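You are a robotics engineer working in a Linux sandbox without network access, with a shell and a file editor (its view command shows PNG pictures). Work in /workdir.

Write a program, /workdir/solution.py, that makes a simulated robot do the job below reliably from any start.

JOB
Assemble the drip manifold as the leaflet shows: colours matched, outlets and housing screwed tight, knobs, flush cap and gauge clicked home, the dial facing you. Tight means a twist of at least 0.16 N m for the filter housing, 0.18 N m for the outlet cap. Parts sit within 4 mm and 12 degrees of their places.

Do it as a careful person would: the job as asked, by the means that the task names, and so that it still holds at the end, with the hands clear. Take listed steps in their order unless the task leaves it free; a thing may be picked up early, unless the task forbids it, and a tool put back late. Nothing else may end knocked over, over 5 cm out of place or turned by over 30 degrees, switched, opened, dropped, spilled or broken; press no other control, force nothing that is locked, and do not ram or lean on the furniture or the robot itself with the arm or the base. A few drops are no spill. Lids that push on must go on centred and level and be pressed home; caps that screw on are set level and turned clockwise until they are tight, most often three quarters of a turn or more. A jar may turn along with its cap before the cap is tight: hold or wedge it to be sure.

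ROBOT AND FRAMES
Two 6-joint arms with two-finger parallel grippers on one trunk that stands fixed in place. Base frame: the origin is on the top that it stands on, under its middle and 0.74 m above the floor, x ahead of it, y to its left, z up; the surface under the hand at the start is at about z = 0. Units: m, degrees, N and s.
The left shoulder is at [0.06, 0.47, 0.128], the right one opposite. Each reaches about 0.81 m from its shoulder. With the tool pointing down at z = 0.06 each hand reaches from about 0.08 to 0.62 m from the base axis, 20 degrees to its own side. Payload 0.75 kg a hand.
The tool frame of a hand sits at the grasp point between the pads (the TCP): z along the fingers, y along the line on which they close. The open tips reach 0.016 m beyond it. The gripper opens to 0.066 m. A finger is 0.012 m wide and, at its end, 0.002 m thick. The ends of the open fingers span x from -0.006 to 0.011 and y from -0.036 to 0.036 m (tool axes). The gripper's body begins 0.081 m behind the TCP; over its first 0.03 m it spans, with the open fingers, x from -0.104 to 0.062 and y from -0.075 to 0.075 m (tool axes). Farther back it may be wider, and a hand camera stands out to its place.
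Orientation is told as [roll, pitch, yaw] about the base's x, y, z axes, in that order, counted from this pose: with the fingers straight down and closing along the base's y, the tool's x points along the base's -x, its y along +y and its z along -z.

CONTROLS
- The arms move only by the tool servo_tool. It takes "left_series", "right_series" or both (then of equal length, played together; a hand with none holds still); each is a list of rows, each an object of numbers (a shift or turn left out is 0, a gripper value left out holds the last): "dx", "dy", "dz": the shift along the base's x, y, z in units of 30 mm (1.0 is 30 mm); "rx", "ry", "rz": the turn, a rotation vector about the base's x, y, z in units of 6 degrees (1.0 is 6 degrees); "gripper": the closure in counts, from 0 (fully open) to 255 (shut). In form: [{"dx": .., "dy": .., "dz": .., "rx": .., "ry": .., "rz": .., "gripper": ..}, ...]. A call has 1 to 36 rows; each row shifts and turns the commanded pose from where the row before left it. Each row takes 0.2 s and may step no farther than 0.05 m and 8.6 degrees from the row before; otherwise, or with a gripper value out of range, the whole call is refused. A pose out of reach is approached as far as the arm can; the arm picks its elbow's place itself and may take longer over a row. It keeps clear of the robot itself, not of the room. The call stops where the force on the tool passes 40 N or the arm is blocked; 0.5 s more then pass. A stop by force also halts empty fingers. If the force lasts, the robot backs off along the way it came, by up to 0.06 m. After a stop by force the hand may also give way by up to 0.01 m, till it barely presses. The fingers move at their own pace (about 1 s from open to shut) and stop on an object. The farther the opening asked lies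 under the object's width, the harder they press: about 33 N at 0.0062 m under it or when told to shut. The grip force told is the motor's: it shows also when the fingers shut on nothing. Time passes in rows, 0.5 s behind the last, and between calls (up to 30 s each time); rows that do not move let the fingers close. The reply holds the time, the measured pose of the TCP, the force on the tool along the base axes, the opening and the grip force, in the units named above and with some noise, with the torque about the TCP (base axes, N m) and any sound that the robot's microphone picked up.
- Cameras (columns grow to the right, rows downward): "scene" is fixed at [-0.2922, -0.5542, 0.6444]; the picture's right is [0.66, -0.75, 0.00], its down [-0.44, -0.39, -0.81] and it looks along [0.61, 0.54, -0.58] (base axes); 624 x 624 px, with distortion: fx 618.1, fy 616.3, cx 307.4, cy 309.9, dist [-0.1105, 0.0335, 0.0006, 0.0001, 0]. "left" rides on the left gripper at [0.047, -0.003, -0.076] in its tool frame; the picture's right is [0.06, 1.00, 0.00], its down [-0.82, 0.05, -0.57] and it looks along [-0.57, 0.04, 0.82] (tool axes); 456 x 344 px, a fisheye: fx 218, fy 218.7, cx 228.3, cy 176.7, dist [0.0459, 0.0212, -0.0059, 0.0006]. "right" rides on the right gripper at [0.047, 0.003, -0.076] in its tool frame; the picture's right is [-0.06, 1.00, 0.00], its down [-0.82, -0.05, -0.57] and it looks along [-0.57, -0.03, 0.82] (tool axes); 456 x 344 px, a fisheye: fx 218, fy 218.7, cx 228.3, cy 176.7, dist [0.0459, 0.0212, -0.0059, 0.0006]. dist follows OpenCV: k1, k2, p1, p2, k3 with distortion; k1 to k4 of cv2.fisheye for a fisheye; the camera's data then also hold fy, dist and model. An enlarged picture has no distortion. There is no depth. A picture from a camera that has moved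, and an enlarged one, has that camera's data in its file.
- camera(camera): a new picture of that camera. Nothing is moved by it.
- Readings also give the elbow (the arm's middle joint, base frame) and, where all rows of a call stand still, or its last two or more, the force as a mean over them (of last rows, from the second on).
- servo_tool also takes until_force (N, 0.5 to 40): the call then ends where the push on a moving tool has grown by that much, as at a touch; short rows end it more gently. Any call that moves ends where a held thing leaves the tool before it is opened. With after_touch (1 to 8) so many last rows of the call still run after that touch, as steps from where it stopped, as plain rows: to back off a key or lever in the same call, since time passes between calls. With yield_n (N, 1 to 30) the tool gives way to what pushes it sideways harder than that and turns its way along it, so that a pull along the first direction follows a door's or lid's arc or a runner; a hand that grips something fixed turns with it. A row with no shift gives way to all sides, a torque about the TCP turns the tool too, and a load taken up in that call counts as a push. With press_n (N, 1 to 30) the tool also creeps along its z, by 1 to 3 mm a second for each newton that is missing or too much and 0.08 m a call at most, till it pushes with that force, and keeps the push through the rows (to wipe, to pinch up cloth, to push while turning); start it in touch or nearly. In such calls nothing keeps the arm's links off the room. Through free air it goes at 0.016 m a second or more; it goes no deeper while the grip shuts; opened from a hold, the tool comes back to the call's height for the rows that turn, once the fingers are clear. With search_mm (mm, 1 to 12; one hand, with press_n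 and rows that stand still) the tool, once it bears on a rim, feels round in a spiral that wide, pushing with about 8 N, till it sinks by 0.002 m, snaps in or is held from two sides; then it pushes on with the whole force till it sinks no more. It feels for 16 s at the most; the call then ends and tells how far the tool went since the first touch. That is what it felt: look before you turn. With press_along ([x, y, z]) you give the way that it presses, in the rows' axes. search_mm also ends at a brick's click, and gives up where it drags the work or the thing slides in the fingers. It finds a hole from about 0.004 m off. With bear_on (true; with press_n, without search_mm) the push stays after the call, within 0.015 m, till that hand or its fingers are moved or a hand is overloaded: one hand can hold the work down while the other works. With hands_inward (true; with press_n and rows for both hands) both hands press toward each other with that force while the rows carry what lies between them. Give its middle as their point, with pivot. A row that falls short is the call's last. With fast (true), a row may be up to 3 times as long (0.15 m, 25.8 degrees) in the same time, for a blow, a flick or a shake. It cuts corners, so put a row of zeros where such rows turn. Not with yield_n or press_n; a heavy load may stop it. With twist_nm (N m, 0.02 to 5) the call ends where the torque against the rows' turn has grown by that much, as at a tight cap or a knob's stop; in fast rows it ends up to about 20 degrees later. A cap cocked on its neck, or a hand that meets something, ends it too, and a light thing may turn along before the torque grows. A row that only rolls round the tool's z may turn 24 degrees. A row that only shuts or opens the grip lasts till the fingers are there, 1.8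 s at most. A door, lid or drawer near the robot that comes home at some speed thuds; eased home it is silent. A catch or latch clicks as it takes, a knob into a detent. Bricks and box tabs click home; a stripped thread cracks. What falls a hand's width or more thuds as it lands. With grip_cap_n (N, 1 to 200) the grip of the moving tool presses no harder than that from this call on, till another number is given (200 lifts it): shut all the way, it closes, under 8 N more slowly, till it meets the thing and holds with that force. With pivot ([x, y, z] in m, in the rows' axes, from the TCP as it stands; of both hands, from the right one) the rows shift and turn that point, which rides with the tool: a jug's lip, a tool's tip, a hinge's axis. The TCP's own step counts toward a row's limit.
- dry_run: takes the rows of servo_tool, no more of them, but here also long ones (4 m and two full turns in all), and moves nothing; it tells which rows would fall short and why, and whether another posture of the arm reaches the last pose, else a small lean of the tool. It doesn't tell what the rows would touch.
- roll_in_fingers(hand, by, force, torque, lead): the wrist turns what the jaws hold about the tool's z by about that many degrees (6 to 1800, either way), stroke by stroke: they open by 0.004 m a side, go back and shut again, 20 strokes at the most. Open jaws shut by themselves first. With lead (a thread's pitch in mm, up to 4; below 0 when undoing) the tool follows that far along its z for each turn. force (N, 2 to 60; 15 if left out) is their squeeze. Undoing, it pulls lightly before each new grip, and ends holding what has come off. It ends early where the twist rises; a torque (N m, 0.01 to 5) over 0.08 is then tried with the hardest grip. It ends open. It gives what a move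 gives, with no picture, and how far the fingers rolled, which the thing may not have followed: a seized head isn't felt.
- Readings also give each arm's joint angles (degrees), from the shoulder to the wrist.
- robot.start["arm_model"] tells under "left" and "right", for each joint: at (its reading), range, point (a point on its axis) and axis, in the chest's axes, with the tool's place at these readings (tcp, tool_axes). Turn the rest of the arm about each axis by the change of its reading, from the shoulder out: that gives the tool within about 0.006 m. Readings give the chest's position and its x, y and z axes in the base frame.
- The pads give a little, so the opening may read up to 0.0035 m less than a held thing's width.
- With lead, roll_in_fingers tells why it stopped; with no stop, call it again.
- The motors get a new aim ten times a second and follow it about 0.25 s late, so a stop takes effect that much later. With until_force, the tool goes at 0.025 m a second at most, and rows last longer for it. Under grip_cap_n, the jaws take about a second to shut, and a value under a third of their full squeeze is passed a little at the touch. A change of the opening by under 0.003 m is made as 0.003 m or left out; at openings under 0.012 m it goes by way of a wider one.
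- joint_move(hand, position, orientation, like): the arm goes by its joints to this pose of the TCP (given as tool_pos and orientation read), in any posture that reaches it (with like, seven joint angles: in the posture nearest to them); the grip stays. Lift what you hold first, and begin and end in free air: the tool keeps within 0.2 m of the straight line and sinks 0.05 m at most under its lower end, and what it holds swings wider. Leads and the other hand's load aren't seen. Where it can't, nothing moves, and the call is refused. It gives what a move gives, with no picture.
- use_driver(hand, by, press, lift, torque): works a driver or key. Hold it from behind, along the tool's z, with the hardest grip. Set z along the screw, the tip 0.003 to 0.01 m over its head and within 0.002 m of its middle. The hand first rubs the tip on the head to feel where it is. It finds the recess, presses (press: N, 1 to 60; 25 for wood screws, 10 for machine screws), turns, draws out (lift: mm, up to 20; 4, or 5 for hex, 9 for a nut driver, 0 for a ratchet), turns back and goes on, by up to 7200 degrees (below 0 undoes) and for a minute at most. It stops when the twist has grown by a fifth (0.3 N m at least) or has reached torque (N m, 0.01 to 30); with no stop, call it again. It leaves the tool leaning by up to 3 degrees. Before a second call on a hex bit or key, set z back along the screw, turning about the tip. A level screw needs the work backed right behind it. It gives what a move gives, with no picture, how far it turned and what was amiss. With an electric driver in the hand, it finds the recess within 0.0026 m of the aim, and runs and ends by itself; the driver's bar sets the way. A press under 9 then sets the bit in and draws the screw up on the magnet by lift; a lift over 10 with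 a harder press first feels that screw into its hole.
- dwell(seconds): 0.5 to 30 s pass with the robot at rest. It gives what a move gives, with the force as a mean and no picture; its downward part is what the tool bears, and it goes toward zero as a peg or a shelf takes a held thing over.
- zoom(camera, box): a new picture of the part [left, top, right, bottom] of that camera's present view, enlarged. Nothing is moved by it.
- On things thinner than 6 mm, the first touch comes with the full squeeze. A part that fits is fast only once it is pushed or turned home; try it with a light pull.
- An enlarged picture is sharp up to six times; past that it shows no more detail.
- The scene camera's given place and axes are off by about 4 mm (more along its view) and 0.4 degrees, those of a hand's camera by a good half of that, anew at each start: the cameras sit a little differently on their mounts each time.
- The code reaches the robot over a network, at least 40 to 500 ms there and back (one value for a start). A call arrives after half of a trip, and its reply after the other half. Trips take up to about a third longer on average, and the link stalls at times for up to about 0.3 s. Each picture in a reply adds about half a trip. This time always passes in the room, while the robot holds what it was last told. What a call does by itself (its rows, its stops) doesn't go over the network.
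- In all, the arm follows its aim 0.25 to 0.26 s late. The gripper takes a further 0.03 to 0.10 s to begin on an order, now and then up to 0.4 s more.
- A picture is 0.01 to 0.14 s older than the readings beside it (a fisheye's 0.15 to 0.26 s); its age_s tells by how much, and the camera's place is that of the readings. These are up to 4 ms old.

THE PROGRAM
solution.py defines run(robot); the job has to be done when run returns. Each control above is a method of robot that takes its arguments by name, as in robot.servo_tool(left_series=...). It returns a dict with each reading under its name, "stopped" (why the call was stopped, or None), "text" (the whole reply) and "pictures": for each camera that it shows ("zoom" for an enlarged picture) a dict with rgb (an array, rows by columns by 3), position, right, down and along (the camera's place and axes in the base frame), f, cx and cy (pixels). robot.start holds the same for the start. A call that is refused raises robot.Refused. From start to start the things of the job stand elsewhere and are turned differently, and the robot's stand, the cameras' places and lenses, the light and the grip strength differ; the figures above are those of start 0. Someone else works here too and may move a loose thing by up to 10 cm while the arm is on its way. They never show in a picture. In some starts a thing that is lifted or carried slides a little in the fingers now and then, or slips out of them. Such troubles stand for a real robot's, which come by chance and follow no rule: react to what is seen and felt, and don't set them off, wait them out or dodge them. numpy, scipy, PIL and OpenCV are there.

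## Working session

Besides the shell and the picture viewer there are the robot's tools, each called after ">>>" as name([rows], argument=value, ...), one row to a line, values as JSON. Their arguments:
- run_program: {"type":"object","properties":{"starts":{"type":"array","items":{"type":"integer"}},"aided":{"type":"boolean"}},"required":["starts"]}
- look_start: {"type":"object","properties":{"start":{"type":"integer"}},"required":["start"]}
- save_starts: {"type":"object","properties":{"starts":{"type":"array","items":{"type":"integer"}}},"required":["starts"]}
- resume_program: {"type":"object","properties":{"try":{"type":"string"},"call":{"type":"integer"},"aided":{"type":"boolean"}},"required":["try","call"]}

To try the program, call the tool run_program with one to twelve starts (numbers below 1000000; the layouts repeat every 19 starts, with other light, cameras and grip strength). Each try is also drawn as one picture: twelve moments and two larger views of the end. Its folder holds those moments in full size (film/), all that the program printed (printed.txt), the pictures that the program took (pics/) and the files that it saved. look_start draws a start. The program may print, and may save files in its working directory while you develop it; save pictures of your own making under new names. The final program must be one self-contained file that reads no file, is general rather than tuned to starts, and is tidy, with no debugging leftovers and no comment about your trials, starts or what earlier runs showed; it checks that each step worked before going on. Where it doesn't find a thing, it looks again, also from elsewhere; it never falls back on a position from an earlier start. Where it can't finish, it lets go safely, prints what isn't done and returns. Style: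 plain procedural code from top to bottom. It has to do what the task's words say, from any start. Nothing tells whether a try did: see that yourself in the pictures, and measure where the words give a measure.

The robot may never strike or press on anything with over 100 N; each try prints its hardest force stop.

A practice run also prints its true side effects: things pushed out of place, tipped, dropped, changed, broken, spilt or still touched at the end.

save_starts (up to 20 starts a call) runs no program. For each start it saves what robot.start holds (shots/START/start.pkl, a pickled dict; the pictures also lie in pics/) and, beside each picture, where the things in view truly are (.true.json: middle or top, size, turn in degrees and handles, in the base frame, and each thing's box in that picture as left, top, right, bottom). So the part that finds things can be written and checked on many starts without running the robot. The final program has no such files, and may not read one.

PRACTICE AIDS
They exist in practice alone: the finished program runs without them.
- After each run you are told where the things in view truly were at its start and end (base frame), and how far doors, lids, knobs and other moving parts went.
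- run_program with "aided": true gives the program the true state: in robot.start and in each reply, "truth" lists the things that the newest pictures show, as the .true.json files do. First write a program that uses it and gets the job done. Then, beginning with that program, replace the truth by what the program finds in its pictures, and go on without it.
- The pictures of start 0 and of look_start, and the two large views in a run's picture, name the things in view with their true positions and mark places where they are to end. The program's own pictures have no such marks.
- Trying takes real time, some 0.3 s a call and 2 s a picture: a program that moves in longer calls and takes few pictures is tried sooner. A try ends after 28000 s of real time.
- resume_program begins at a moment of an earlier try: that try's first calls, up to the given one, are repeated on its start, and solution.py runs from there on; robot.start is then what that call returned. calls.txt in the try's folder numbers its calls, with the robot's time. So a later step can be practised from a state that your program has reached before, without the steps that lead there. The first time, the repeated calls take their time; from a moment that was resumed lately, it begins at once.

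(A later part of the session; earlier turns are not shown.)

```bash
cd /workdir && wc -l src/* && cat src/s9_handle.py
```

```text
   105 src/s1_math.py
   260 src/s2_vision.py
    63 src/s3_shapes.py
   173 src/s4_arm.py
   112 src/s5_sight.py
   261 src/s6_find.py
   140 src/s7_move.py
   177 src/s8_plan.py
   427 src/s9_handle.py
   182 src/sa_survey.py
   244 src/sb_run.py
  2144 total
# ---------------------------------------------------------------- taking and setting down

HOVER = 0.06
DOUBTFUL = 0.3


def close_up(job, arm, thing, margin=0.025):
    radius = norm(np.ptp(shape_points(thing.shape), axis=0)) / 2 + margin
    return take_picture(job, arm, middle_of(job, thing), radius)


def holds(job, arm):
    return job.reply[arm.hand + '_opening'] > max(arm.width - 0.009, 0.0005)


def swing_seen(marker, pic):
    """The swing about the fingertips at which the colour of a marker's stem, seen edge-on, ends at its tip."""
    angles = np.arange(-20, 20, 0.1) * DEG
    corner = max((0, -0.007, 0), (0, 0.007, 0), key=lambda point: carry(marker.pose, point)[0])
    swings = [shifted(z=TIP) @ turned(y=angle) @ shifted(z=-TIP) for angle in angles]
    pixels = pixels_of(pic, [carry(pic['tool'] @ swing @ marker.pose, corner) for swing in swings])
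    tint = np.array(COLOURS[marker.colour])
    amount = colours_at(pic, pixels[None])[0] @ unit(tint - tint.mean())
    fall = (amount[:-8] - amount[8:]) * (in_view(pic, pixels) * np.exp(-(angles / (15 * DEG)) ** 2))[4:-4]
    DEV.log('swing', angles[fall.argmax() + 4] / DEG, fall.max())  #D
    return swings[fall.argmax() + 4] if fall.max() > 15 else np.eye(4)


def check_in_hand(job, arm, pic):
    """Makes sure that the held thing is still in the fingers, and measures how it sits there."""
    def fitted(shifts, turns, drop=0.0):
        pose = shifted(z=-drop) @ pic['tool'] @ thing.pose
        doubt = spread(shifts, turns, inv(pose) @ pic['tool'] @ shifted(z=TIP))
        return find_shape(pic, thing.shape, pose, backdrop_for(job, thing), doubt)

    thing, edge_on = arm.held, arm.width < THIN
    if not holds(job, arm):
        raise Trouble('the %s has left the fingers' % thing.kind)
    usual = (2, 0.7, 2), (0.3, 0.3 if thing.kind in ROUND else 2, 0.3)
    fit = fitted((0.02, 0.7, 0.02), (0.3, 0.01, 0.3)) if edge_on else fitted(*usual)
    if fit.match < 0.4 and not edge_on:      # it may have slid or swung
        others = [fitted((6, 1, 6), (1, 8, 1))] + [fitted(*usual, drop * MM) for drop in (5, 10, 15, 20)]
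        DEV.log('slid?', fit.match, [other.match for other in others], [other.count for other in others])  #D
        better = [other for other in others if other.match > max(0.5, fit.match + 0.2) and other.count > 25]
        fit = max(better + [fit], key=lambda other: other.match)
    DEV.case(job, arm, pic, 'hand ' + thing.kind); DEV.keep(pic); DEV.show(pic, 'hand ' + thing.kind)  #D
    if fit.match > 0.3:
        thing.pose = inv(pic['tool']) @ fit.pose
    if edge_on:
        thing.pose = swing_seen(thing, pic) @ thing.pose
    DEV.log('in hand', to_twist(thing.pose @ arm.grasp) / np.r_[[MM] * 3, [DEG] * 3], 'match', fit.match, fit.count)  #D


def shut_on(job, arm, thing, frame):
    """Shuts the fingers on a thing that stands at this pose."""
    width = set_grip(job, arm, 0)
    DEV.state(job, arm, 'shut')  #D
    if not max(arm.width - 0.005, 0.0005) < width < arm.width + 0.003:
        raise Trouble('the fingers did not get hold of the %s' % thing.kind)
    pose = inv(tool_pose(job, arm)) @ frame
    thing.pose = shifted(y=-carry(pose, arm.grasp[:3, 3])[1]) @ pose
    thing.arm, thing.base, arm.held = arm, None, thing


def seen_on_rim(job, pic, gauge):
    """A gauge that has fallen may stand on its rim. If so, tells the pose of its case, with x along the axis."""
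    shape = gauge.shape[:2] + placed([rod(STEEL, 22, -10, 10, 'tbs')], CASE)
    case = shifted(*at_height(pic, pixels_of(pic, (gauge.pose @ CASE)[:3, 3]), 0.022))
    poses = [moved_to(spin @ turned(x=68.4 * DEG) @ CASE, case[:3, 3]) @ inv(CASE) for spin in SPINS]
    fit = max((find_shape(pic, shape, pose, backdrop_for(job, gauge), spread((6, 6, 1), (1, 1, 6), inv(pose) @ case))
               for pose in poses), key=lambda fit: fit.count * fit.match)
    DEV.log('on rim?', fit.match, fit.count)  #D
    return moved_to(turned(z=heading(fit.pose[:, 0])), (fit.pose @ CASE)[:3, 3]) if fit.match > 0.45 else None


def tip_over(job, arm, gauge, case):
    """Pushes against the top of a gauge's case with one open finger, towards the side that has more room."""
    def merit(push):
        room = min(room_for(arm, obstacles(job, gauge), tool, hand_points(0.066)) for tool in push)
        return min(leeway(arm, tool) for tool in push) > 0, room - abs(joints_for(arm, push[0])[5]) / 1000

    start, end = max(([case @ turned(z=side * DEG) @ pointing((x, 0, 0.026), yaw * DEG) for x in (0.016, 0.05)]
                      for side, yaw in product((0, 180), (90, -90))), key=merit)
    travel(job, arm, raised(arm, start, 0.03), 0.066)
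    approach(job, arm, within_reach(arm, start))
    follow(job, arm, [within_reach(arm, end)], 0.005)


def read_gauge(job, pic, gauge):
    """A lying gauge's round case matches at any yaw and on either face. So this seeks its stem and the dial's print."""
    case = shifted(*(gauge.pose @ CASE)[:3, 3])
    doubt, backdrop = spread(1, (0.7, 0.7, 6), inv(gauge.pose) @ case), backdrop_for(job, gauge)
    fits = {yaw: fit_shape(pic, gauge.shape, turned_about(case, yaw) @ gauge.pose, backdrop, doubt, (12, 8, 5, 3))
            for yaw in np.arange(-40, 41, 10) * DEG}
    gauge.pose = fits[max(fits, key=lambda yaw: fits[yaw].count * fits[yaw].match * (1 - abs(yaw) / 20))].pose
    grid = np.moveaxis(np.mgrid[10:11, -13:13:0.5, 32:58:0.5], 0, -1)[0] * MM
    face = colours_at(pic, pixels_of(pic, carry(gauge.pose, grid)))[..., 1]
    gauge.flipped = (face < 0.6 * cv2.morphologyEx(face, cv2.MORPH_CLOSE, np.ones((13, 13)))).mean() > 0.025
    DEV.log('gauge flipped', gauge.flipped)  #D


def look_closely(job, arm, thing, first):
    """Measures where a thing is, and makes sure that it is what it was taken for: less strictly after failures."""
    pic = close_up(job, arm, thing, 0.05 if thing.base else 0.025)
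    DEV.case(job, arm, pic, 'look ' + thing.kind, i=job.things.index(thing))  #D
    if thing.base is job.board:
        return sight_board(job, arm, pic) or sight_board_again(job, arm, take_picture(job, arm))
    match, lenience = refine(job, pic, thing.base or thing, 3 if first else 2), 0.93 ** job.failures
    if first and thing.kind == 'gauge':
        case = seen_on_rim(job, pic, thing) if match < 0.4 else None
        if case is not None:
            tip_over(job, arm, thing, case)
            raise Trouble('the gauge stood on its rim')
        read_gauge(job, pic, thing)
    sort_pixels(arm, pic)
    value, seen = likeness(pic, thing.shape, pose_of(job, thing))
    DEV.show(pic, 'look ' + thing.kind); DEV.log('look', match, 'likeness', value, seen)  #D
    wanted = 0.4 if thing.base else 0.72 if first else 0.58
    if first and match < 0.25 * lenience or seen > 0.3 and value < wanted * lenience:
        raise Trouble('what was taken for the %s does not look like it' % thing.kind)


def grip(job, plan):
    """Grips a thing as planned. Should that fail, the thing is left in doubt, to be looked for again."""
    arm, thing, seated = plan.arm, plan.thing, plan.thing.base is job.board
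    thing.pose = thing.pose @ inv(pose_of(job, thing)) @ plan.start
    arm.grasp, arm.width = plan.grasp, plan.width
    DEV.log('TAKE', thing.colour, thing.kind, arm.hand, plan.start[:3, 3], 'cost', plan.cost, 'tilts', tilt_of(plan.start @ plan.grasp) / DEG, plan.tilt / DEG, 'room', plan.room / MM, 't', job.reply['clock'])  #D

    def grasp():
        return above_table(pose_of(job, thing) @ plan.grasp)

    make_way(job, arm)
    travel(job, arm, raised(arm, grasp(), HOVER), plan.opening)
    pic = take_picture(job, arm)
    if seated:
        sight_board_again(job, arm, pic)
    elif thing.base:
        refine(job, pic, thing.base, 8)
    else:
        thing.trust = DOUBTFUL
        scan(job, arm, pic)
    DEV.case(job, arm, pic, 'hover ' + thing.kind); DEV.show(pic, 'hover ' + thing.kind)  #D
    if thing not in job.things or not is_near(pose_of(job, thing), plan.start, 0.025, 25 * DEG):
        raise Trouble('the %s is not where it was' % thing.kind)
    thing.trust = thing.trust if seated else DOUBTFUL
    for attempt in range(5):
        look_closely(job, arm, thing, attempt == 0)
        miss = difference(grasp(), tool_pose(job, arm))
        DEV.log('miss', miss[:3] / MM, miss[3:] / DEG)  #D
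        if norm(miss[:2]) < 0.002 + 0.0005 * attempt and abs(miss[2]) < 0.0025 + 0.0002 * attempt:
            break
        blocked = attempt == 0 and room_for(arm, obstacles(job, thing), grasp(), hand_points(plan.opening)) < 0
        if blocked or attempt == 4:
            raise Trouble('the hand cannot get at the %s' % thing.kind)
        above = 0 if attempt else 0.0035 if joints_for(arm, grasp())[2] > FOLDED else 0.001
        approach(job, arm, shifted(z=above) @ grasp(), 0.02 if attempt else 0.03, attempt > 0)
    if job.reply[arm.hand + '_ft_force'][2] > 13:      # the fingertips lean on the table
        relax(job, arm)
    thing.trust -= 0.3
    shut_on(job, arm, thing, pose_of(job, thing))
    thing.trust = 1.0


def lift(job, arm):
    follow(job, arm, [raised(arm, tool_pose(job, arm), height) for height in (0.015, 0.03, 0.05)], 0.02)
    check_in_hand(job, arm, close_up(job, arm, arm.held))


def loosen(job, arm, base, pose):
    """Opens the fingers round the held thing, which then rests in a base, or on the table, at this pose."""
    thing = arm.held
    relax(job, arm)
    thing.arm, thing.base, thing.pose, arm.held = None, base, pose, None
    set_grip(job, arm, arm.width + 0.011)


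def withdraw(job, arm):
    follow(job, arm, [raised(arm, tool_pose(job, arm), height) for height in (0.015, 0.035, HOVER)], 0.025)


def set_down(job, arm, frame):
    """Lowers the held thing on to the table and lets go of it there."""
    thing = arm.held
    travel(job, arm, raised(arm, frame @ inv(thing.pose), 0.04))
    check_in_hand(job, arm, close_up(job, arm, thing))
    approach(job, arm, shifted(z=0.004) @ within_reach(arm, frame @ inv(thing.pose)), 0.025)
    dip(job, arm, pose_of(job, thing)[2, 3] - frame[2, 3] + 0.004)
    DEV.state(job, arm, 'down', (pose_of(job, thing)[:3, 3] - frame[:3, 3]) / MM)  #D
    loosen(job, arm, None, moved_to(frame, np.r_[pose_of(job, thing)[:2, 3], frame[2, 3]]))
    thing.trust = 0.8
    withdraw(job, arm)


# ---------------------------------------------------------------- putting a part in

def seat_of(job, place):
    return true_board(job.errors) @ place.frame


def offset_from(job, place):
    """Where the part's lower end is, told from where it belongs."""
    return pose_of(job, place.thing)[:3, 3] - seat_of(job, place)[:3, 3]


def over_seat(job, arm, place, height):
    """The tool's pose that holds its load so high over the seat."""
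    return within_reach(arm, shifted(z=height) @ seat_of(job, place) @ inv(arm.held.pose))


def line_up(job, arm, place, height, tolerance):
    """Brings the held thing closely over its place, by what one picture shows of both."""
    for attempt in range(6):
        approach(job, arm, over_seat(job, arm, place, height + (0.0045 if attempt else 0.007)), again=attempt > 0)
        if attempt in (0, 3):
            pic = take_picture(job, arm, carry(seat_of(job, place), (0, 0, height + 0.01)), 0.06)
            sight_board(job, arm, pic)
            DEV.keep(pic)  #D
            check_in_hand(job, arm, pic)
        DEV.log('line up', offset_from(job, place) / MM - (0, 0, height / MM))  #D
        if norm(offset_from(job, place)[:2]) < tolerance * (1 + attempt / 6):
            return
    if norm(offset_from(job, place)[:2]) > 0.004:
        raise Trouble('the %s cannot be brought over its place' % place.kind)


def scribble(job, arm, size):
    """Rubs the held thing quickly to and fro with the wrist, and sweeps it slowly across that."""
    joints, lead = joint_state(job, arm)
    tool = tool_pose(job, arm)
    ends = np.array([(pose_for(arm, joints + step) @ arm.held.pose)[:3, 3] for step in np.eye(7, 6, -1) * 1e-6])
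    slopes = (ends[1:] - ends[0]).T / 1e-6 * (1, 1, 0, 1, 1, 0)
    along = unit(np.cross(tool[:3, 2], UP) if tilt_of(tool) > 20 * DEG else (ends[0] - arm.shoulder) * (1, 1, 0))
    slack = 0.0013 + 1.2 * GIVE @ (along @ slopes) ** 2
    rub = np.r_[0, 0, 0, np.linalg.pinv(slopes[:2, 3:5]) @ along[:2], 0] * (size + slack)
    sweep = np.linalg.pinv(slopes) @ np.cross(along, UP) * (size + 0.0013)
    shares = np.interp(range(33), (0, 8, 24, 32), (0, 1, -1, 0))
    commands, drag = [], 0
    for row, (share, step) in enumerate(zip(shares, np.diff(shares, prepend=0))):
        drag = np.clip(drag + 6 * step * sweep[1], PLAY[0, 1] - PLAY[1, 1], 0) * (row < 32)
        commands.append(joints + lead + rub * np.sin(row * np.pi / 2) + sweep * share + SHOULDER * drag)
    servo(job, arm, rows_through(arm, commands) + STILL)


def sink(job, arm, place, firmly=False):
    """Lowers the held thing till it is in. If it catches on a rim, feels for the way, lightly at first."""
    height = aim = offset_from(job, place)[2]
    sizes = [0.001, 0.002, 0.0035]
    while height > place.inside and not has_clicked(job):
        if height - aim < 0.003:
            step = min(max(height - place.mouth + 0.003, 0.004), 0.008) if height > place.mouth - 0.007 else 0.006
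            dip(job, arm, step)
            aim = min(aim, height + 0.003) - step
            DEV.state(job, arm, 'dip', offset_from(job, place) / MM, 'aim', aim / MM)  #D
        elif sizes:
            scribble(job, arm, sizes.pop(0))
            DEV.state(job, arm, 'scribbled', offset_from(job, place) / MM)  #D
        elif firmly:
            servo(job, arm, STILL * 3, press_n=8, press_along=DOWN, search_mm=4)
            DEV.state(job, arm, 'searched', offset_from(job, place) / MM)  #D
            aim, firmly = offset_from(job, place)[2], False
        else:
            return False
        height = offset_from(job, place)[2]
    if height - aim < 0.003 and not place.click:
        dip(job, arm, 0.005)
    DEV.state(job, arm, 'sunk', offset_from(job, place) / MM)  #D
    return True


def put_in(job, arm, place):
    """Carries the held thing to its place and lowers it in."""
    travel(job, arm, raised(arm, over_seat(job, arm, place, place.entry), 0.03))
    job.heard, place.turned = '', 0.0
    DEV.checkpoint(job, 'over ' + place.kind)  #D
    for attempt in range(3):
        sight_board_again(job, arm, take_picture(job, arm))
        if place.entry > place.mouth:
            line_up(job, arm, place, place.entry, 0.0025)
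        line_up(job, arm, place, place.mouth, 0.001)
        sunk = sink(job, arm, place, attempt > 0)
        allow_for_sliding(job)
        if sunk:
            return
        relax(job, arm)
        follow(job, arm, [raised(arm, tool_pose(job, arm), 0.02)], 0.02)
        DEV.state(job, arm, 'risen')  #D
        if place.twist and job.reply[arm.hand + '_ft_force'][2] < -14:      # its thread holds it, so it is in after all
            return dip(job, arm, 0.02)
        follow(job, arm, [over_seat(job, arm, place, place.entry + 0.015)], 0.02)
    raise Trouble('the %s would not go in' % place.kind)


# ---------------------------------------------------------------- making it fast

PITCH, THREAD = 0.002, 0.0062
TIGHT = 0.3           # N m, which leaves room for the error of the reading


def has_clicked(job):
    return 'snap' in job.heard or 'click' in job.heard


def press(job, arm, forces):
    """Presses straight down, ever harder, till something clicks. Tells whether it did."""
    for force in forces:
        if not has_clicked(job):
            servo(job, arm, STILL * 12, press_n=force, press_along=DOWN)
            DEV.state(job, arm, 'pressed', force, job.heard)  #D
    return has_clicked(job)


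def press_on_top(job, arm, place):
    """Presses a part home with the shut fingertips. Tells whether it clicked."""
    top = shape_points(place.thing.shape)[:, 2].max()
    over = moved_to(tool_pose(job, arm), carry(pose_of(job, place.thing), (0, 0, top + 0.006))) @ shifted(z=-TIP)
    set_grip(job, arm, 0.004)
    for attempt in range(2):
        approach(job, arm, over, again=attempt > 0)
    dip(job, arm, 0.008)
    clicked = press(job, arm, (20, 26, 30))
    relax(job, arm)
    withdraw(job, arm)
    set_grip(job, arm, 0.066)
    return clicked


def go_round(job, arm, place, angle, pitch=0.0, push=0.0, pace=8.3, **options):
    """Turns the hand clockwise about the seat's axis, following a thread. Tells how far it got."""
    tool, seat = tool_pose(job, arm), seat_of(job, place)
    path = [shifted(z=-pitch * by / (2 * np.pi)) @ turned_about(seat, by) @ tool
            for by in np.linspace(0, angle, 2 + int(abs(angle) / (pace * DEG)))[1:]]
    commands = commands_for(job, arm, [joints_at(job, arm, pose) for pose in path])
    commands[1:] = [command + SHOULDER * push for command in commands[1:]]
    servo(job, arm, rows_through(arm, commands, turn=8.55) + STILL * 2, **options)
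    short = -difference(path[-1], tool_pose(job, arm))[5] * np.sign(angle)
    return angle - np.sign(angle) * ((short + 20 * DEG) % (2 * np.pi) - 20 * DEG)


def regrip(job, arm, place, by, height):
    """Lets go of a part in its place, goes round it and grips it again."""
    thing = arm.held
    loosen(job, arm, job.board, place.frame @ shifted(z=height))
    go_round(job, arm, place, by)
    sight_board_again(job, arm, take_picture(job, arm))
    spin = heading((inv(seat_of(job, place)) @ tool_pose(job, arm) @ inv(arm.grasp))[:, 0])
    frame = seat_of(job, place) @ shifted(z=height) @ turned(z=spin)
    for attempt in range(3):
        miss = difference(frame @ arm.grasp, tool_pose(job, arm))
        DEV.log('regrip', miss[:3] / MM, miss[3:] / DEG)  #D
        if norm(miss[:2]) < 0.0025 and abs(miss[2]) < 0.004 and norm(miss[3:]) < 2.5 * DEG:
            break
        approach(job, arm, frame @ arm.grasp, 0.012, attempt > 0)
    shut_on(job, arm, thing, frame)


def turn_in_place(job, arm, place):
    """Turns a part that sits loosely in its place till it faces the right way, and grips it afresh."""
    for _ in range(3):
        angle = difference(pose_of(job, place.thing), seat_of(job, place))[5]
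        DEV.state(job, arm, 'to turn', angle / DEG)  #D
        if abs(angle) < 4 * DEG:
            return
        go_round(job, arm, place, angle, pace=4)
        allow_for_sliding(job)
        regrip(job, arm, place, 0, offset_from(job, place)[2])
    raise Trouble('the %s would not turn' % place.kind)


def screw(job, arm, place):
    """Turns the held part clockwise, stroke by stroke, till it is tight. Tells whether it got tight."""
    hand = hand_points(min(arm.width + 0.011, 0.066))
    back, forth = free_turn(arm, obstacles(job, place.thing), seat_of(job, place), arm.grasp, hand)
    at = 0
    DEV.log('strokes', back / DEG, forth / DEG)  #D
    for _ in range(int(2200 * DEG / max(forth - back, 45 * DEG)) + 1):
        by = go_round(job, arm, place, forth - at, PITCH, 0.3 * DEG, twist_nm=0.25)
        at, place.turned = at + by, place.turned + by
        DEV.state(job, arm, 'stroke', by / DEG, 'total', place.turned / DEG, offset_from(job, place) / MM, (job.reply['stopped'] or '')[:60])  #D
        if job.reply['stopped'] and place.turned < 1.5 * 360 * DEG:      # too early to be tight, so it is cocked
            by = go_round(job, arm, place, back - at, PITCH)
            at, place.turned = at + by, place.turned + by
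            continue
        if job.reply['stopped']:
            at += go_round(job, arm, place, 12 * DEG, pace=2)
            DEV.state(job, arm, 'tightened')  #D
            if job.reply[arm.hand + '_wrist_torque'][2] > TIGHT:
                return True
        regrip(job, arm, place, back - at, max(THREAD - place.turned * PITCH / (2 * np.pi), 0))
        at = back
    return False


def height_seen(job, arm, place):
    """Looks at a part that was put in its place. Tells how high over its seat it is, if it is there at all."""
    thing, pic = place.thing, close_up(job, arm, place.thing, 0.035)
    sight_board(job, arm, pic)
    DEV.case(job, arm, pic, 'check ' + thing.kind, i=job.things.index(thing)); DEV.keep(pic)  #D
    doubt = spread((0.4, 0.4, 3), (0.7, 0.7, 0.01) if thing.kind in ROUND else (0.7, 3, 4))
    fit = max((fit_shape(pic, thing.shape, shifted(z=height) @ seat_of(job, place), backdrop_for(job, thing), doubt,
                         (16, 12, 8, 6, 4, 3)) for height in (0, 0.005, 0.01)), key=lambda fit: fit.match)
    DEV.keep(pic); DEV.show(pic, 'check ' + thing.kind); DEV.log('check', fit.match, fit.count, to_twist(inv(seat_of(job, place)) @ fit.pose) / np.r_[[MM] * 3, [DEG] * 3])  #D
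    return fit.pose[2, 3] - seat_of(job, place)[2, 3] if fit.match > 0.25 else np.inf


def finish(job, arm, place):
    """Clicks or screws home the part that the hand holds in its place, lets go of it and checks it."""
    rests = not (place.twist or place.click)
    fast = rests or (screw(job, arm, place) if place.twist else press(job, arm, (20, 26, 30)))
    allow_for_sliding(job)
    loosen(job, arm, job.board, place.frame)
    height = height_seen(job, arm, place)
    if rests and place.kind in ROUND and height > 0.002:      # a light part may cling to a finger
        dip(job, arm, 0.003)
        set_grip(job, arm, arm.width + 0.03)
        height = height_seen(job, arm, place)
    withdraw(job, arm)
    if rests:
        fast = height < (0.004 if place.kind in ROUND else 0.009) and height_seen(job, arm, place) < 0.012
    elif place.click and not fast and place.kind in ROUND and height < np.inf:
        fast = press_on_top(job, arm, place)
    place.done = fast
    if not fast:
        place.thing.pose = place.frame @ shifted(z=np.clip(height, 0, place.mouth) if height < np.inf else 0)
        raise Trouble('the %s is not home' % place.kind)
```

```bash
cd /workdir && cat src/s4_arm.py src/sb_run.py
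```

```text
# ---------------------------------------------------------------- the arms

GIVE = np.array([0.45, 0.455, 0.4, 1.3, 0.8, 2.5]) * DEG         # how far each joint trails its command, per N m
PLAY = GIVE * [[-0.25, -2.5, -1.7, -0.11, -0.33, -0.04], [0.3, 1.7, 1.4, 0.11, 0.35, 0.04]]      # by friction alone
LOWEST = np.array([-170, -80, 20, -150, 18, -168]) * DEG         # joint angles as joints_for counts them
HIGHEST = np.array([170, 76, 160, 150, 118, 168]) * DEG
STILL = [{}]


def tool_reading(reply, hand):
    pose = shifted(*reply[hand + '_tool_pos'])
    pose[:3, :3] = Rotation.from_euler('xyz', reply[hand + '_orientation'], degrees=True).as_matrix() * (-1, 1, -1)
    return pose


def camera_reading(pic):
    pose = shifted(*pic['position'])
    pose[:3, :3] = Rotation.from_matrix(np.array([pic['right'], pic['down'], pic['along']]).T).as_matrix()
    return pose


def new_arm(start, hand):
    model, lens = start['arm_model'][hand], dict(start['pictures'][hand])
    shoulder, elbow, wrist = (np.array(model['point'][joint]) for joint in (1, 3, 5))
    lens['size'] = lens.pop('rgb').shape[1::-1]
    return Record(
        hand=hand, side=np.sign(shoulder[1]), shoulder=shoulder + start['chest position'], lens=lens,
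        lengths=(norm(elbow - shoulder), norm(wrist - elbow), norm(model['tcp'] - wrist)),
        mount=inv(tool_reading(start, hand)) @ camera_reading(lens), errors=3 + 21 * HANDS.index(hand),
        held=None, grasp=np.eye(4), width=0.055, gain=np.ones(3), failed=[])


def pose_for(arm, joints):
    upper, fore, hand = arm.lengths
    elbow = shifted(*arm.shoulder) @ turned(z=joints[0]) @ turned(y=joints[1]) @ shifted(z=upper)
    wrist = elbow @ turned(y=joints[2]) @ shifted(z=fore)
    return wrist @ turned(z=joints[3]) @ turned(y=joints[4]) @ turned(z=joints[5]) @ shifted(z=hand)


def joints_for(arm, pose):
    """Waist, shoulder, elbow, forearm roll, wrist pitch and wrist roll. Out of reach, the elbow is straight."""
    upper, fore, hand = arm.lengths
    wrist = pose[:3, 3] - hand * pose[:3, 2] - arm.shoulder
    elbow = np.arccos(np.clip((wrist @ wrist - upper ** 2 - fore ** 2) / (2 * upper * fore), -1, 1))
    shoulder = np.arctan2(norm(wrist[:2]), wrist[2]) - np.arctan2(fore * np.sin(elbow), upper + fore * np.cos(elbow))
    rest = (inv(turned(z=heading(wrist)) @ turned(y=shoulder + elbow)) @ pose)[:3, :3]
    return np.array([heading(wrist), shoulder, elbow, heading(rest[:, 2]), np.arccos(np.clip(rest[2, 2], -1, 1)),
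                     np.arctan2(rest[2, 1], -rest[2, 0])])


def leeway(arm, pose):
    """How far the joints are from their limits. Below zero, the pose is out of reach."""
    joints = joints_for(arm, pose)
    return min((joints - LOWEST).min(), (HIGHEST - joints).min())


# The readings are off. A Kalman filter holds the manifold's x, y and yaw and, for each arm, the offsets of its joints
# (6), of its base (3), of its camera (6) and a rest that changes as the arm moves (6).
ARM_DOUBT = np.r_[np.array([1, 0.6, 0.8, 2.5, 2, 3]) * DEG, 0.7 * MM, 0.7 * MM, 3 * MM,
                  np.full(3, 2.2 * MM), np.full(3, 0.25 * DEG), np.full(3, 0.6 * MM), np.full(3, 0.15 * DEG)]


def true_tool(arm, reading, errors):
    own = errors[arm.errors:]
    return shifted(*own[6:9]) @ pose_for(arm, joints_for(arm, reading) + own[:6]) @ from_twist(own[15:21])


def true_mount(arm, errors):
    return arm.mount @ from_twist(errors[arm.errors + 9:arm.errors + 15])


def true_board(errors):
    return shifted(*errors[:2]) @ turned(z=errors[2])


def tool_pose(job, arm):
    return true_tool(arm, tool_reading(job.reply, arm.hand), job.errors)


def reading_for(job, arm, pose):
    own = job.errors[arm.errors:]
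    return pose_for(arm, joints_for(arm, shifted(*-own[6:9]) @ pose @ inv(from_twist(own[15:21]))) - own[:6])


def note_reply(job, reply):
    """Keeps the newest readings. The passing part of an arm's error fades with the way that it has gone."""
    for arm in job.arms:
        way = difference(tool_reading(reply, arm.hand), tool_reading(job.reply, arm.hand))
        fade = np.ones(len(job.errors))
        passing = slice(arm.errors + 15, arm.errors + 21)
        fade[passing] = np.exp(-norm(way[:3]) / 0.15 - norm(way[3:]) / 1.0)
        job.errors *= fade
        job.doubt *= np.outer(fade, fade)
        job.doubt[passing, passing] += np.diag((1 - fade[passing] ** 2) * ARM_DOUBT[15:] ** 2)
    job.reply = reply


def row_of(step):
    return dict(zip(('dx', 'dy', 'dz', 'rx', 'ry', 'rz'), map(float, np.r_[step[:3] / 0.03, step[3:] / (6 * DEG)])))


def against_sag(arm, joints):
    """The pose to command so that the arm's own weight leaves the joints at these angles."""
    outward = pose_for(arm, joints)[:2, 2] @ (np.cos(joints[0]), np.sin(joints[0]))
    elbow = 0.47 * np.sin(joints[1] + joints[2]) + 0.3 * outward
    return pose_for(arm, joints - np.array([0, 0.84 * np.sin(joints[1]) + elbow, elbow, 0, 0, 0]) * DEG)


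def rows_through(arm, commands, stride=0.045, turn=8.4):
    """Rows that lead the joints' commands from the first set of angles through the others."""
    rows, poses = [], [against_sag(arm, command) for command in commands]
    for here, there in zip(poses, poses[1:]):
        step = difference(there, here)
        count = int(np.ceil(max(norm(step[:3]) / stride, norm(step[3:]) / (turn * DEG), 1e-6)))
        rows += [row_of(step / count)] * count
    return rows


def fell_short(job):
    return 'out of reach' in job.reply['text']


def servo(job, arm, rows, **options):
    """Plays rows, unless the arm is stopped or falls short. Returns why it was stopped, if it was."""
    for first in range(0, len(rows), 36):
        try:
            note_reply(job, job.robot.servo_tool(**{arm.hand + '_series': rows[first:first + 36]}, **options))
        except job.robot.Refused as refusal:
            raise Trouble('a move was refused: %s' % refusal)
        job.heard += job.reply.get('heard', '')
        if job.reply['stopped'] or job.reply.get('heard') or fell_short(job):  #D
            DEV.log('   reply:', job.reply['stopped'], '| heard', job.reply.get('heard'), [v for k, v in job.reply.items() if 'out of reach' in k])  #D
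        if arm.held and 'left the tool' in (job.reply['stopped'] or ''):
            raise Trouble('the %s left the fingers' % arm.held.kind)
        if job.reply['stopped'] or fell_short(job):
            break
    return job.reply['stopped']


def joints_at(job, arm, pose):
    return joints_for(arm, reading_for(job, arm, pose))


def joint_state(job, arm):
    """The joints' angles and, reckoned from the motors' torque, how far their commands lead them."""
    joints = joints_for(arm, tool_reading(job.reply, arm.hand))
    wrists = [pose_for(arm, joints + step) @ shifted(z=-arm.lengths[2]) for step in np.eye(7, 6, -1) * 1e-6]
    slopes = np.array([difference(wrist, wrists[0]) for wrist in wrists[1:]]) / 1e-6
    force = job.reply.get(arm.hand + '_mean force', job.reply[arm.hand + '_ft_force'])
    lead = -GIVE * (slopes @ np.r_[force, job.reply[arm.hand + '_wrist_torque']])
    return joints, 0.4 * lead + 0.6 * np.clip(lead, *PLAY)


def commands_for(job, arm, path):
    """The present command, and those that take the joints along a path in spite of their friction."""
    here, lead = joint_state(job, arm)
    commands = [here + lead]
    for there in path:
        here, lead = there, np.clip(lead + 6 * (there - here), *PLAY)
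        commands.append(there + lead)
    return commands


def follow(job, arm, poses, stride=0.045, **options):
    commands = commands_for(job, arm, [joints_at(job, arm, pose) for pose in poses])
    return servo(job, arm, rows_through(arm, commands, stride) + STILL, **options)


def relax(job, arm):
    """Takes the command back to where the arm is, so that it presses no more."""
    joints, lead = joint_state(job, arm)
    servo(job, arm, rows_through(arm, [joints + lead, joints]))
# ---------------------------------------------------------------- the job

# Heights (mm) of each part's lower end: at home, surely inside, at the rim, and clear of everything.
HEIGHTS = {'knob': (47, 52, 56, 56), 'insert': (62.5, 68, 78, 78), 'cap': (68, 76, 86.7, 86.7),
           'screen': (58, 65, 74.2, 74.2), 'housing': (62.4, 71.5, 74.2, 116), 'flush cap': (121.5, 126, 131.4, 131.4),
           'gauge': (58.5, 65, 72.2, 72.2), 'marker': (17.5, 28, 42.3, 42.3)}


def new_place(kind, colour, x, y):
    """A place, with the side on which the hand's camera sees most of the manifold and how much that counts."""
    seat, inside, mouth, entry = np.array(HEIGHTS[kind]) * MM
    frame = shifted(x * MM, y * MM, seat)
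    frames = [frame @ spin for spin in SPINS] if kind in ROUND else [frame]
    camera, view = ((-1, 0, 0), 0.6) if kind in ROUND else ((0, -1, 0), 2)
    return Record(kind=kind, colour=colour, frame=frame, frames=frames, camera=camera, view=view,
                  inside=inside - seat, mouth=mouth - seat, entry=entry - seat,
                  click=kind in ('knob', 'flush cap', 'gauge'), twist=kind in ('cap', 'housing'),
                  thing=None, turned=0.0, done=False)


def leaflet_steps(job):
    """The places on the manifold, in the leaflet's order."""
    lines = list(zip(job.labels, LINES))
    return ([new_place('knob', None, VALVE_X, y) for _, y in lines]
            + [new_place('insert', colour, 0, y) for colour, y in lines]
            + [new_place('cap', None, 0, y) for _, y in lines]
            + [new_place(kind, None, 0, FILTER_Y) for kind in ('screen', 'housing', 'flush cap')]
            + [new_place('gauge', None, 0, PORT_Y)]
            + [new_place('marker', colour, RAIL_X, y) for colour, y in lines])


def serving_arms(job, place):
    """The arms that reach a place well, the nearer one first."""
    def distance(arm):
        return norm((seat_of(job, place)[:3, 3] - arm.shoulder)[:2])

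    near, far = sorted(job.arms, key=distance)
    limit = 0.56 if place.twist else 0.61 if place.kind in ROUND else 0.8
    return [near, far] if distance(far) < limit else [near]


def bringing_arms(job, place):
    """The gauge lies on its dial, so it goes in sideways, with its back to the arm. It must then be free to turn."""
    def able(arm):
        gauge = new_thing('gauge', None, place.frames[0] @ turned(z=arm.side * 90 * DEG), job.board)
        frames = [pose_of(job, gauge) @ turned(z=-arm.side * less * DEG) for less in (0, 10)]
        if any(best_frame(arm, obstacles(job), frames, grasp, hand_points(width + 0.011), place)[0] < 25
               for width, grasp in mounting_grasps(gauge, -90)):
            plan = plan_move(job, arms, gauge, [true_board(job.errors) @ place.frames[0]], place)
            return plan and plan.cost < 28
        return False

    arms = serving_arms(job, place)
    return place.kind == 'gauge' and list(filter(able, arms)) or arms


def plan_mounting(job, thing, place):
    """A move to the place. A gauge that stands in it sideways may have to be turned in steps."""
    frames = [true_board(job.errors) @ frame for frame in place.frames]
    if thing.kind == 'gauge' and not is_upright(thing.pose):
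        frames = [frames[0] @ turned(z=yaw * DEG) for yaw in (90, 80, -90, -80)]
        return plan_move(job, bringing_arms(job, place), thing, frames, place)
    for rest in (0, 0.3, 0.6) if thing.kind == 'gauge' else (0,):
        ends = [frame @ turned(z=rest * heading(thing.pose[:, 0])) for frame in frames]
        plan = plan_move(job, serving_arms(job, place), thing, ends, place)
        if plan:
            return plan
    return None


def mount(job, plan, place):
    """Takes a part to its place, or takes hold of it there, and makes it fast unless it has yet to be turned."""
    arm, thing, seated = plan.arm, plan.thing, plan.thing.base is job.board
    grip(job, plan)
    place.frame, place.thing = inv(true_board(job.errors)) @ plan.end, thing
    if not seated:
        lift(job, arm)
        put_in(job, arm, place)
    elif thing.kind not in ROUND:
        turn_in_place(job, arm, place)
        sink(job, arm, place)
    if thing.kind in ROUND or abs(heading(place.frame[:, 0])) < 4 * DEG:
        return finish(job, arm, place)
    rest = shifted(z=offset_from(job, place)[2]) @ turned(z=np.pi * thing.flipped)
    loosen(job, arm, job.board, place.frame @ rest)
    thing.flipped = False
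    height_seen(job, arm, place)  #D
    withdraw(job, arm)


def prepare(job, thing, place):
    """Sets a thing down anew: upright if it can be, and where the arm that mounts it can take it."""
    pose, arms, plan = pose_of(job, thing), bringing_arms(job, place), None
    arm = arms[thing.moves // 2 % len(arms)]
    if thing.kind not in ROUND and not thing.moves:
        arm = min(arms, key=lambda arm: norm(arm.shoulder - pose[:3, 3]))
    if thing.kind in ROUND and pose[2, 2] > -0.7:
        plan = plan_setting_down(job, thing, arm, 0)
    if not plan and not is_upright(pose):
        plan = plan_setting_down(job, thing, arm, 90 if is_on_end(thing) else max(KINDS[thing.kind][1][:2], key=abs))
    if not plan:
        thing.trust -= 0.3
        raise Trouble('there is no way to take the %s' % thing.kind)
    grip(job, plan)
    lift(job, plan.arm)
    set_down(job, plan.arm, plan.end)
    thing.moves += 1


def suitable(job, place):
    return [thing for thing in job.things if (thing.kind, thing.colour) == (place.kind, place.colour)
            and thing.base is not job.board and thing.trust > 0.45]


def views_near(job, spot):
    """All viewpoints, a little aside after each failure, in the order of how well they show a spot."""
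    def distance(option):
        arm, view = option
        return norm(spot - at_height(dict(arm.lens, pose=view_pose(arm, *view) @ arm.mount), (arm.lens['cx'], 90), 0))

    aside = np.r_[np.sin(2.4 * job.failures), np.cos(2.4 * job.failures), 0, 0, 0] * 0.025
    return sorted(product(job.arms, np.add(TABLE_VIEWS + BOARD_VIEWS + SPARE_VIEWS, aside)), key=distance)


def look_for(job, place):
    """Looks the table over, first near where the last thing went missing, till a part for the place turns up."""
    if place.kind == 'marker':
        find_markers(job, [(arm, view_from(job, arm, *view)) for arm, view in views_near(job, job.rack_spot)[:6]])
    for arm, view in views_near(job, job.last_seen):
        if any(thing.trust > 0.7 for thing in suitable(job, place)):
            return
        pic = view_from(job, arm, *view)
        sight_board(job, arm, pic)
        scan(job, arm, pic)
        DEV.things(job)  #D
    for thing in job.things:      # it may have been mistaken for another thing, so the next look judges all anew
        if is_loose(thing) and thing.kind != 'rack':
            thing.trust = min(thing.trust, 0.69)


def advance(job, place):
    """Makes the next move towards having the right part home in a place."""
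    thing, arm = place.thing, serving_arms(job, place)[0]
    if thing in job.things and thing.base is job.board and thing.trust < 0.45:
        job.things.remove(thing)
    if thing not in job.things or thing.base is not job.board:
        if not any(thing.trust > 0.65 for thing in suitable(job, place)):
            look_for(job, place)
        if not suitable(job, place):
            raise Trouble('no %s is to be seen' % place.kind)
        thing = min(suitable(job, place),
                    key=lambda thing: norm(middle_of(job, thing) - arm.shoulder) + 3 * max(0.8 - thing.trust, 0))
    job.last_seen = middle_of(job, thing)
    plan = plan_mounting(job, thing, place) if is_upright(thing.pose) or thing.kind not in ROUND else None
    if plan and (thing.base or thing.moves > 1 or (plan.tilt < 32 * DEG if thing.kind in ROUND else plan.cost < 30)):
        mount(job, plan, place)
    else:
        prepare(job, thing, place)


def put_aside(job, arm):
    """Sets the held thing down on a free spot, in the first way of resting that its grasp allows."""
    thing, hand = arm.held, hand_points(min(arm.width + 0.011, 0.066))
    tilts = sorted(KINDS[thing.kind][1], key=lambda tilt: abs(np.cos(tilt * DEG) - pose_of(job, thing)[2, 2]))
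    for tilt, spot in product(tilts + [0], free_spots(job, thing, arm)[:60:5]):
        rest = resting(thing.shape, turned(y=tilt * DEG))
        frame = best_frame(arm, obstacles(job), [spot @ spin @ rest for spin in SPINS], arm.grasp, hand)[1]
        if frame is not None:
            return set_down(job, arm, frame)
    raise Trouble('there is no room for the %s' % thing.kind)


def recover(job):
    """Empties the hands and takes them up. What has left the fingers away from its place is forgotten."""
    for arm in job.arms:
        thing = arm.held
        place = next((place for place in job.places if place.thing is thing and not place.done), None)
        if thing and place and norm(offset_from(job, place)) < (place.inside if holds(job, arm) else 0.02):
            loosen(job, arm, job.board, place.frame @ shifted(z=np.clip(offset_from(job, place)[2], 0, place.inside)))
        elif thing and not holds(job, arm):
            job.things.remove(thing)
            job.last_seen, thing.arm, arm.held = tool_pose(job, arm)[:3, 3], None, None
        elif thing:
            relax(job, arm)
            withdraw(job, arm)
            put_aside(job, arm)
        if tool_pose(job, arm)[2, 3] < OVERHEAD + 0.02:
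            set_grip(job, arm, max(job.reply[arm.hand + '_opening'], arm.width + 0.011))
            withdraw(job, arm)
    for view in BOARD_VIEWS + SPARE_VIEWS:
        if job.lost:
            pic = view_from(job, job.arms[0], *view)
            job.lost = not (sight_board(job, job.arms[0], pic, 45)
                            or find_labels(job, job.arms[0], pic) and sight_board(job, job.arms[0], pic, 45))


def fill(job, place):
    """Gets the right part home in a place. A pose at which a step has failed is avoided from then on."""
    troubled, job.failures = False, 0
    for _ in range(16):
        try:
            if troubled:
                recover(job)
            troubled, job.aim = False, None
            advance(job, place)
        except Trouble as trouble:
            print('%s; trying again' % trouble)
            troubled, job.failures = True, job.failures + 1
            if job.aim:
                job.aim[0].failed.append(job.aim[1])
            DEV.log('TROUBLE', trouble); DEV.checkpoint(job, 'trouble')  #D
        if place.done:
            return
    raise Trouble('the %s could not be fitted' % place.kind)


def stand_back(job):
    """Lets go of whatever is held and takes both hands clear."""
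    for _ in range(3):
        try:
            recover(job)
            for arm in job.arms:
                travel(job, arm, rest_pose(arm), 0.066)
            return
        except Trouble as trouble:
            print(trouble)


def run(robot):
    job = new_job(robot)
    try:
        get_to_know(job)
        job.places = leaflet_steps(job)
        for place in job.places:
            DEV.checkpoint(job, 'STEP %d %s' % ([other is place for other in job.places].index(True), place.kind))  #D
            fill(job, place)
    except Trouble as trouble:
        print('Giving up: %s.' % trouble)
    stand_back(job)
    undone = [' '.join(filter(None, (place.colour, place.kind))) for place in job.places if not place.done]
    if undone or not job.places:
        print('Not done: %s.' % (', '.join(undone) or 'the whole assembly'))
    else:
        print('The manifold is assembled.')
```

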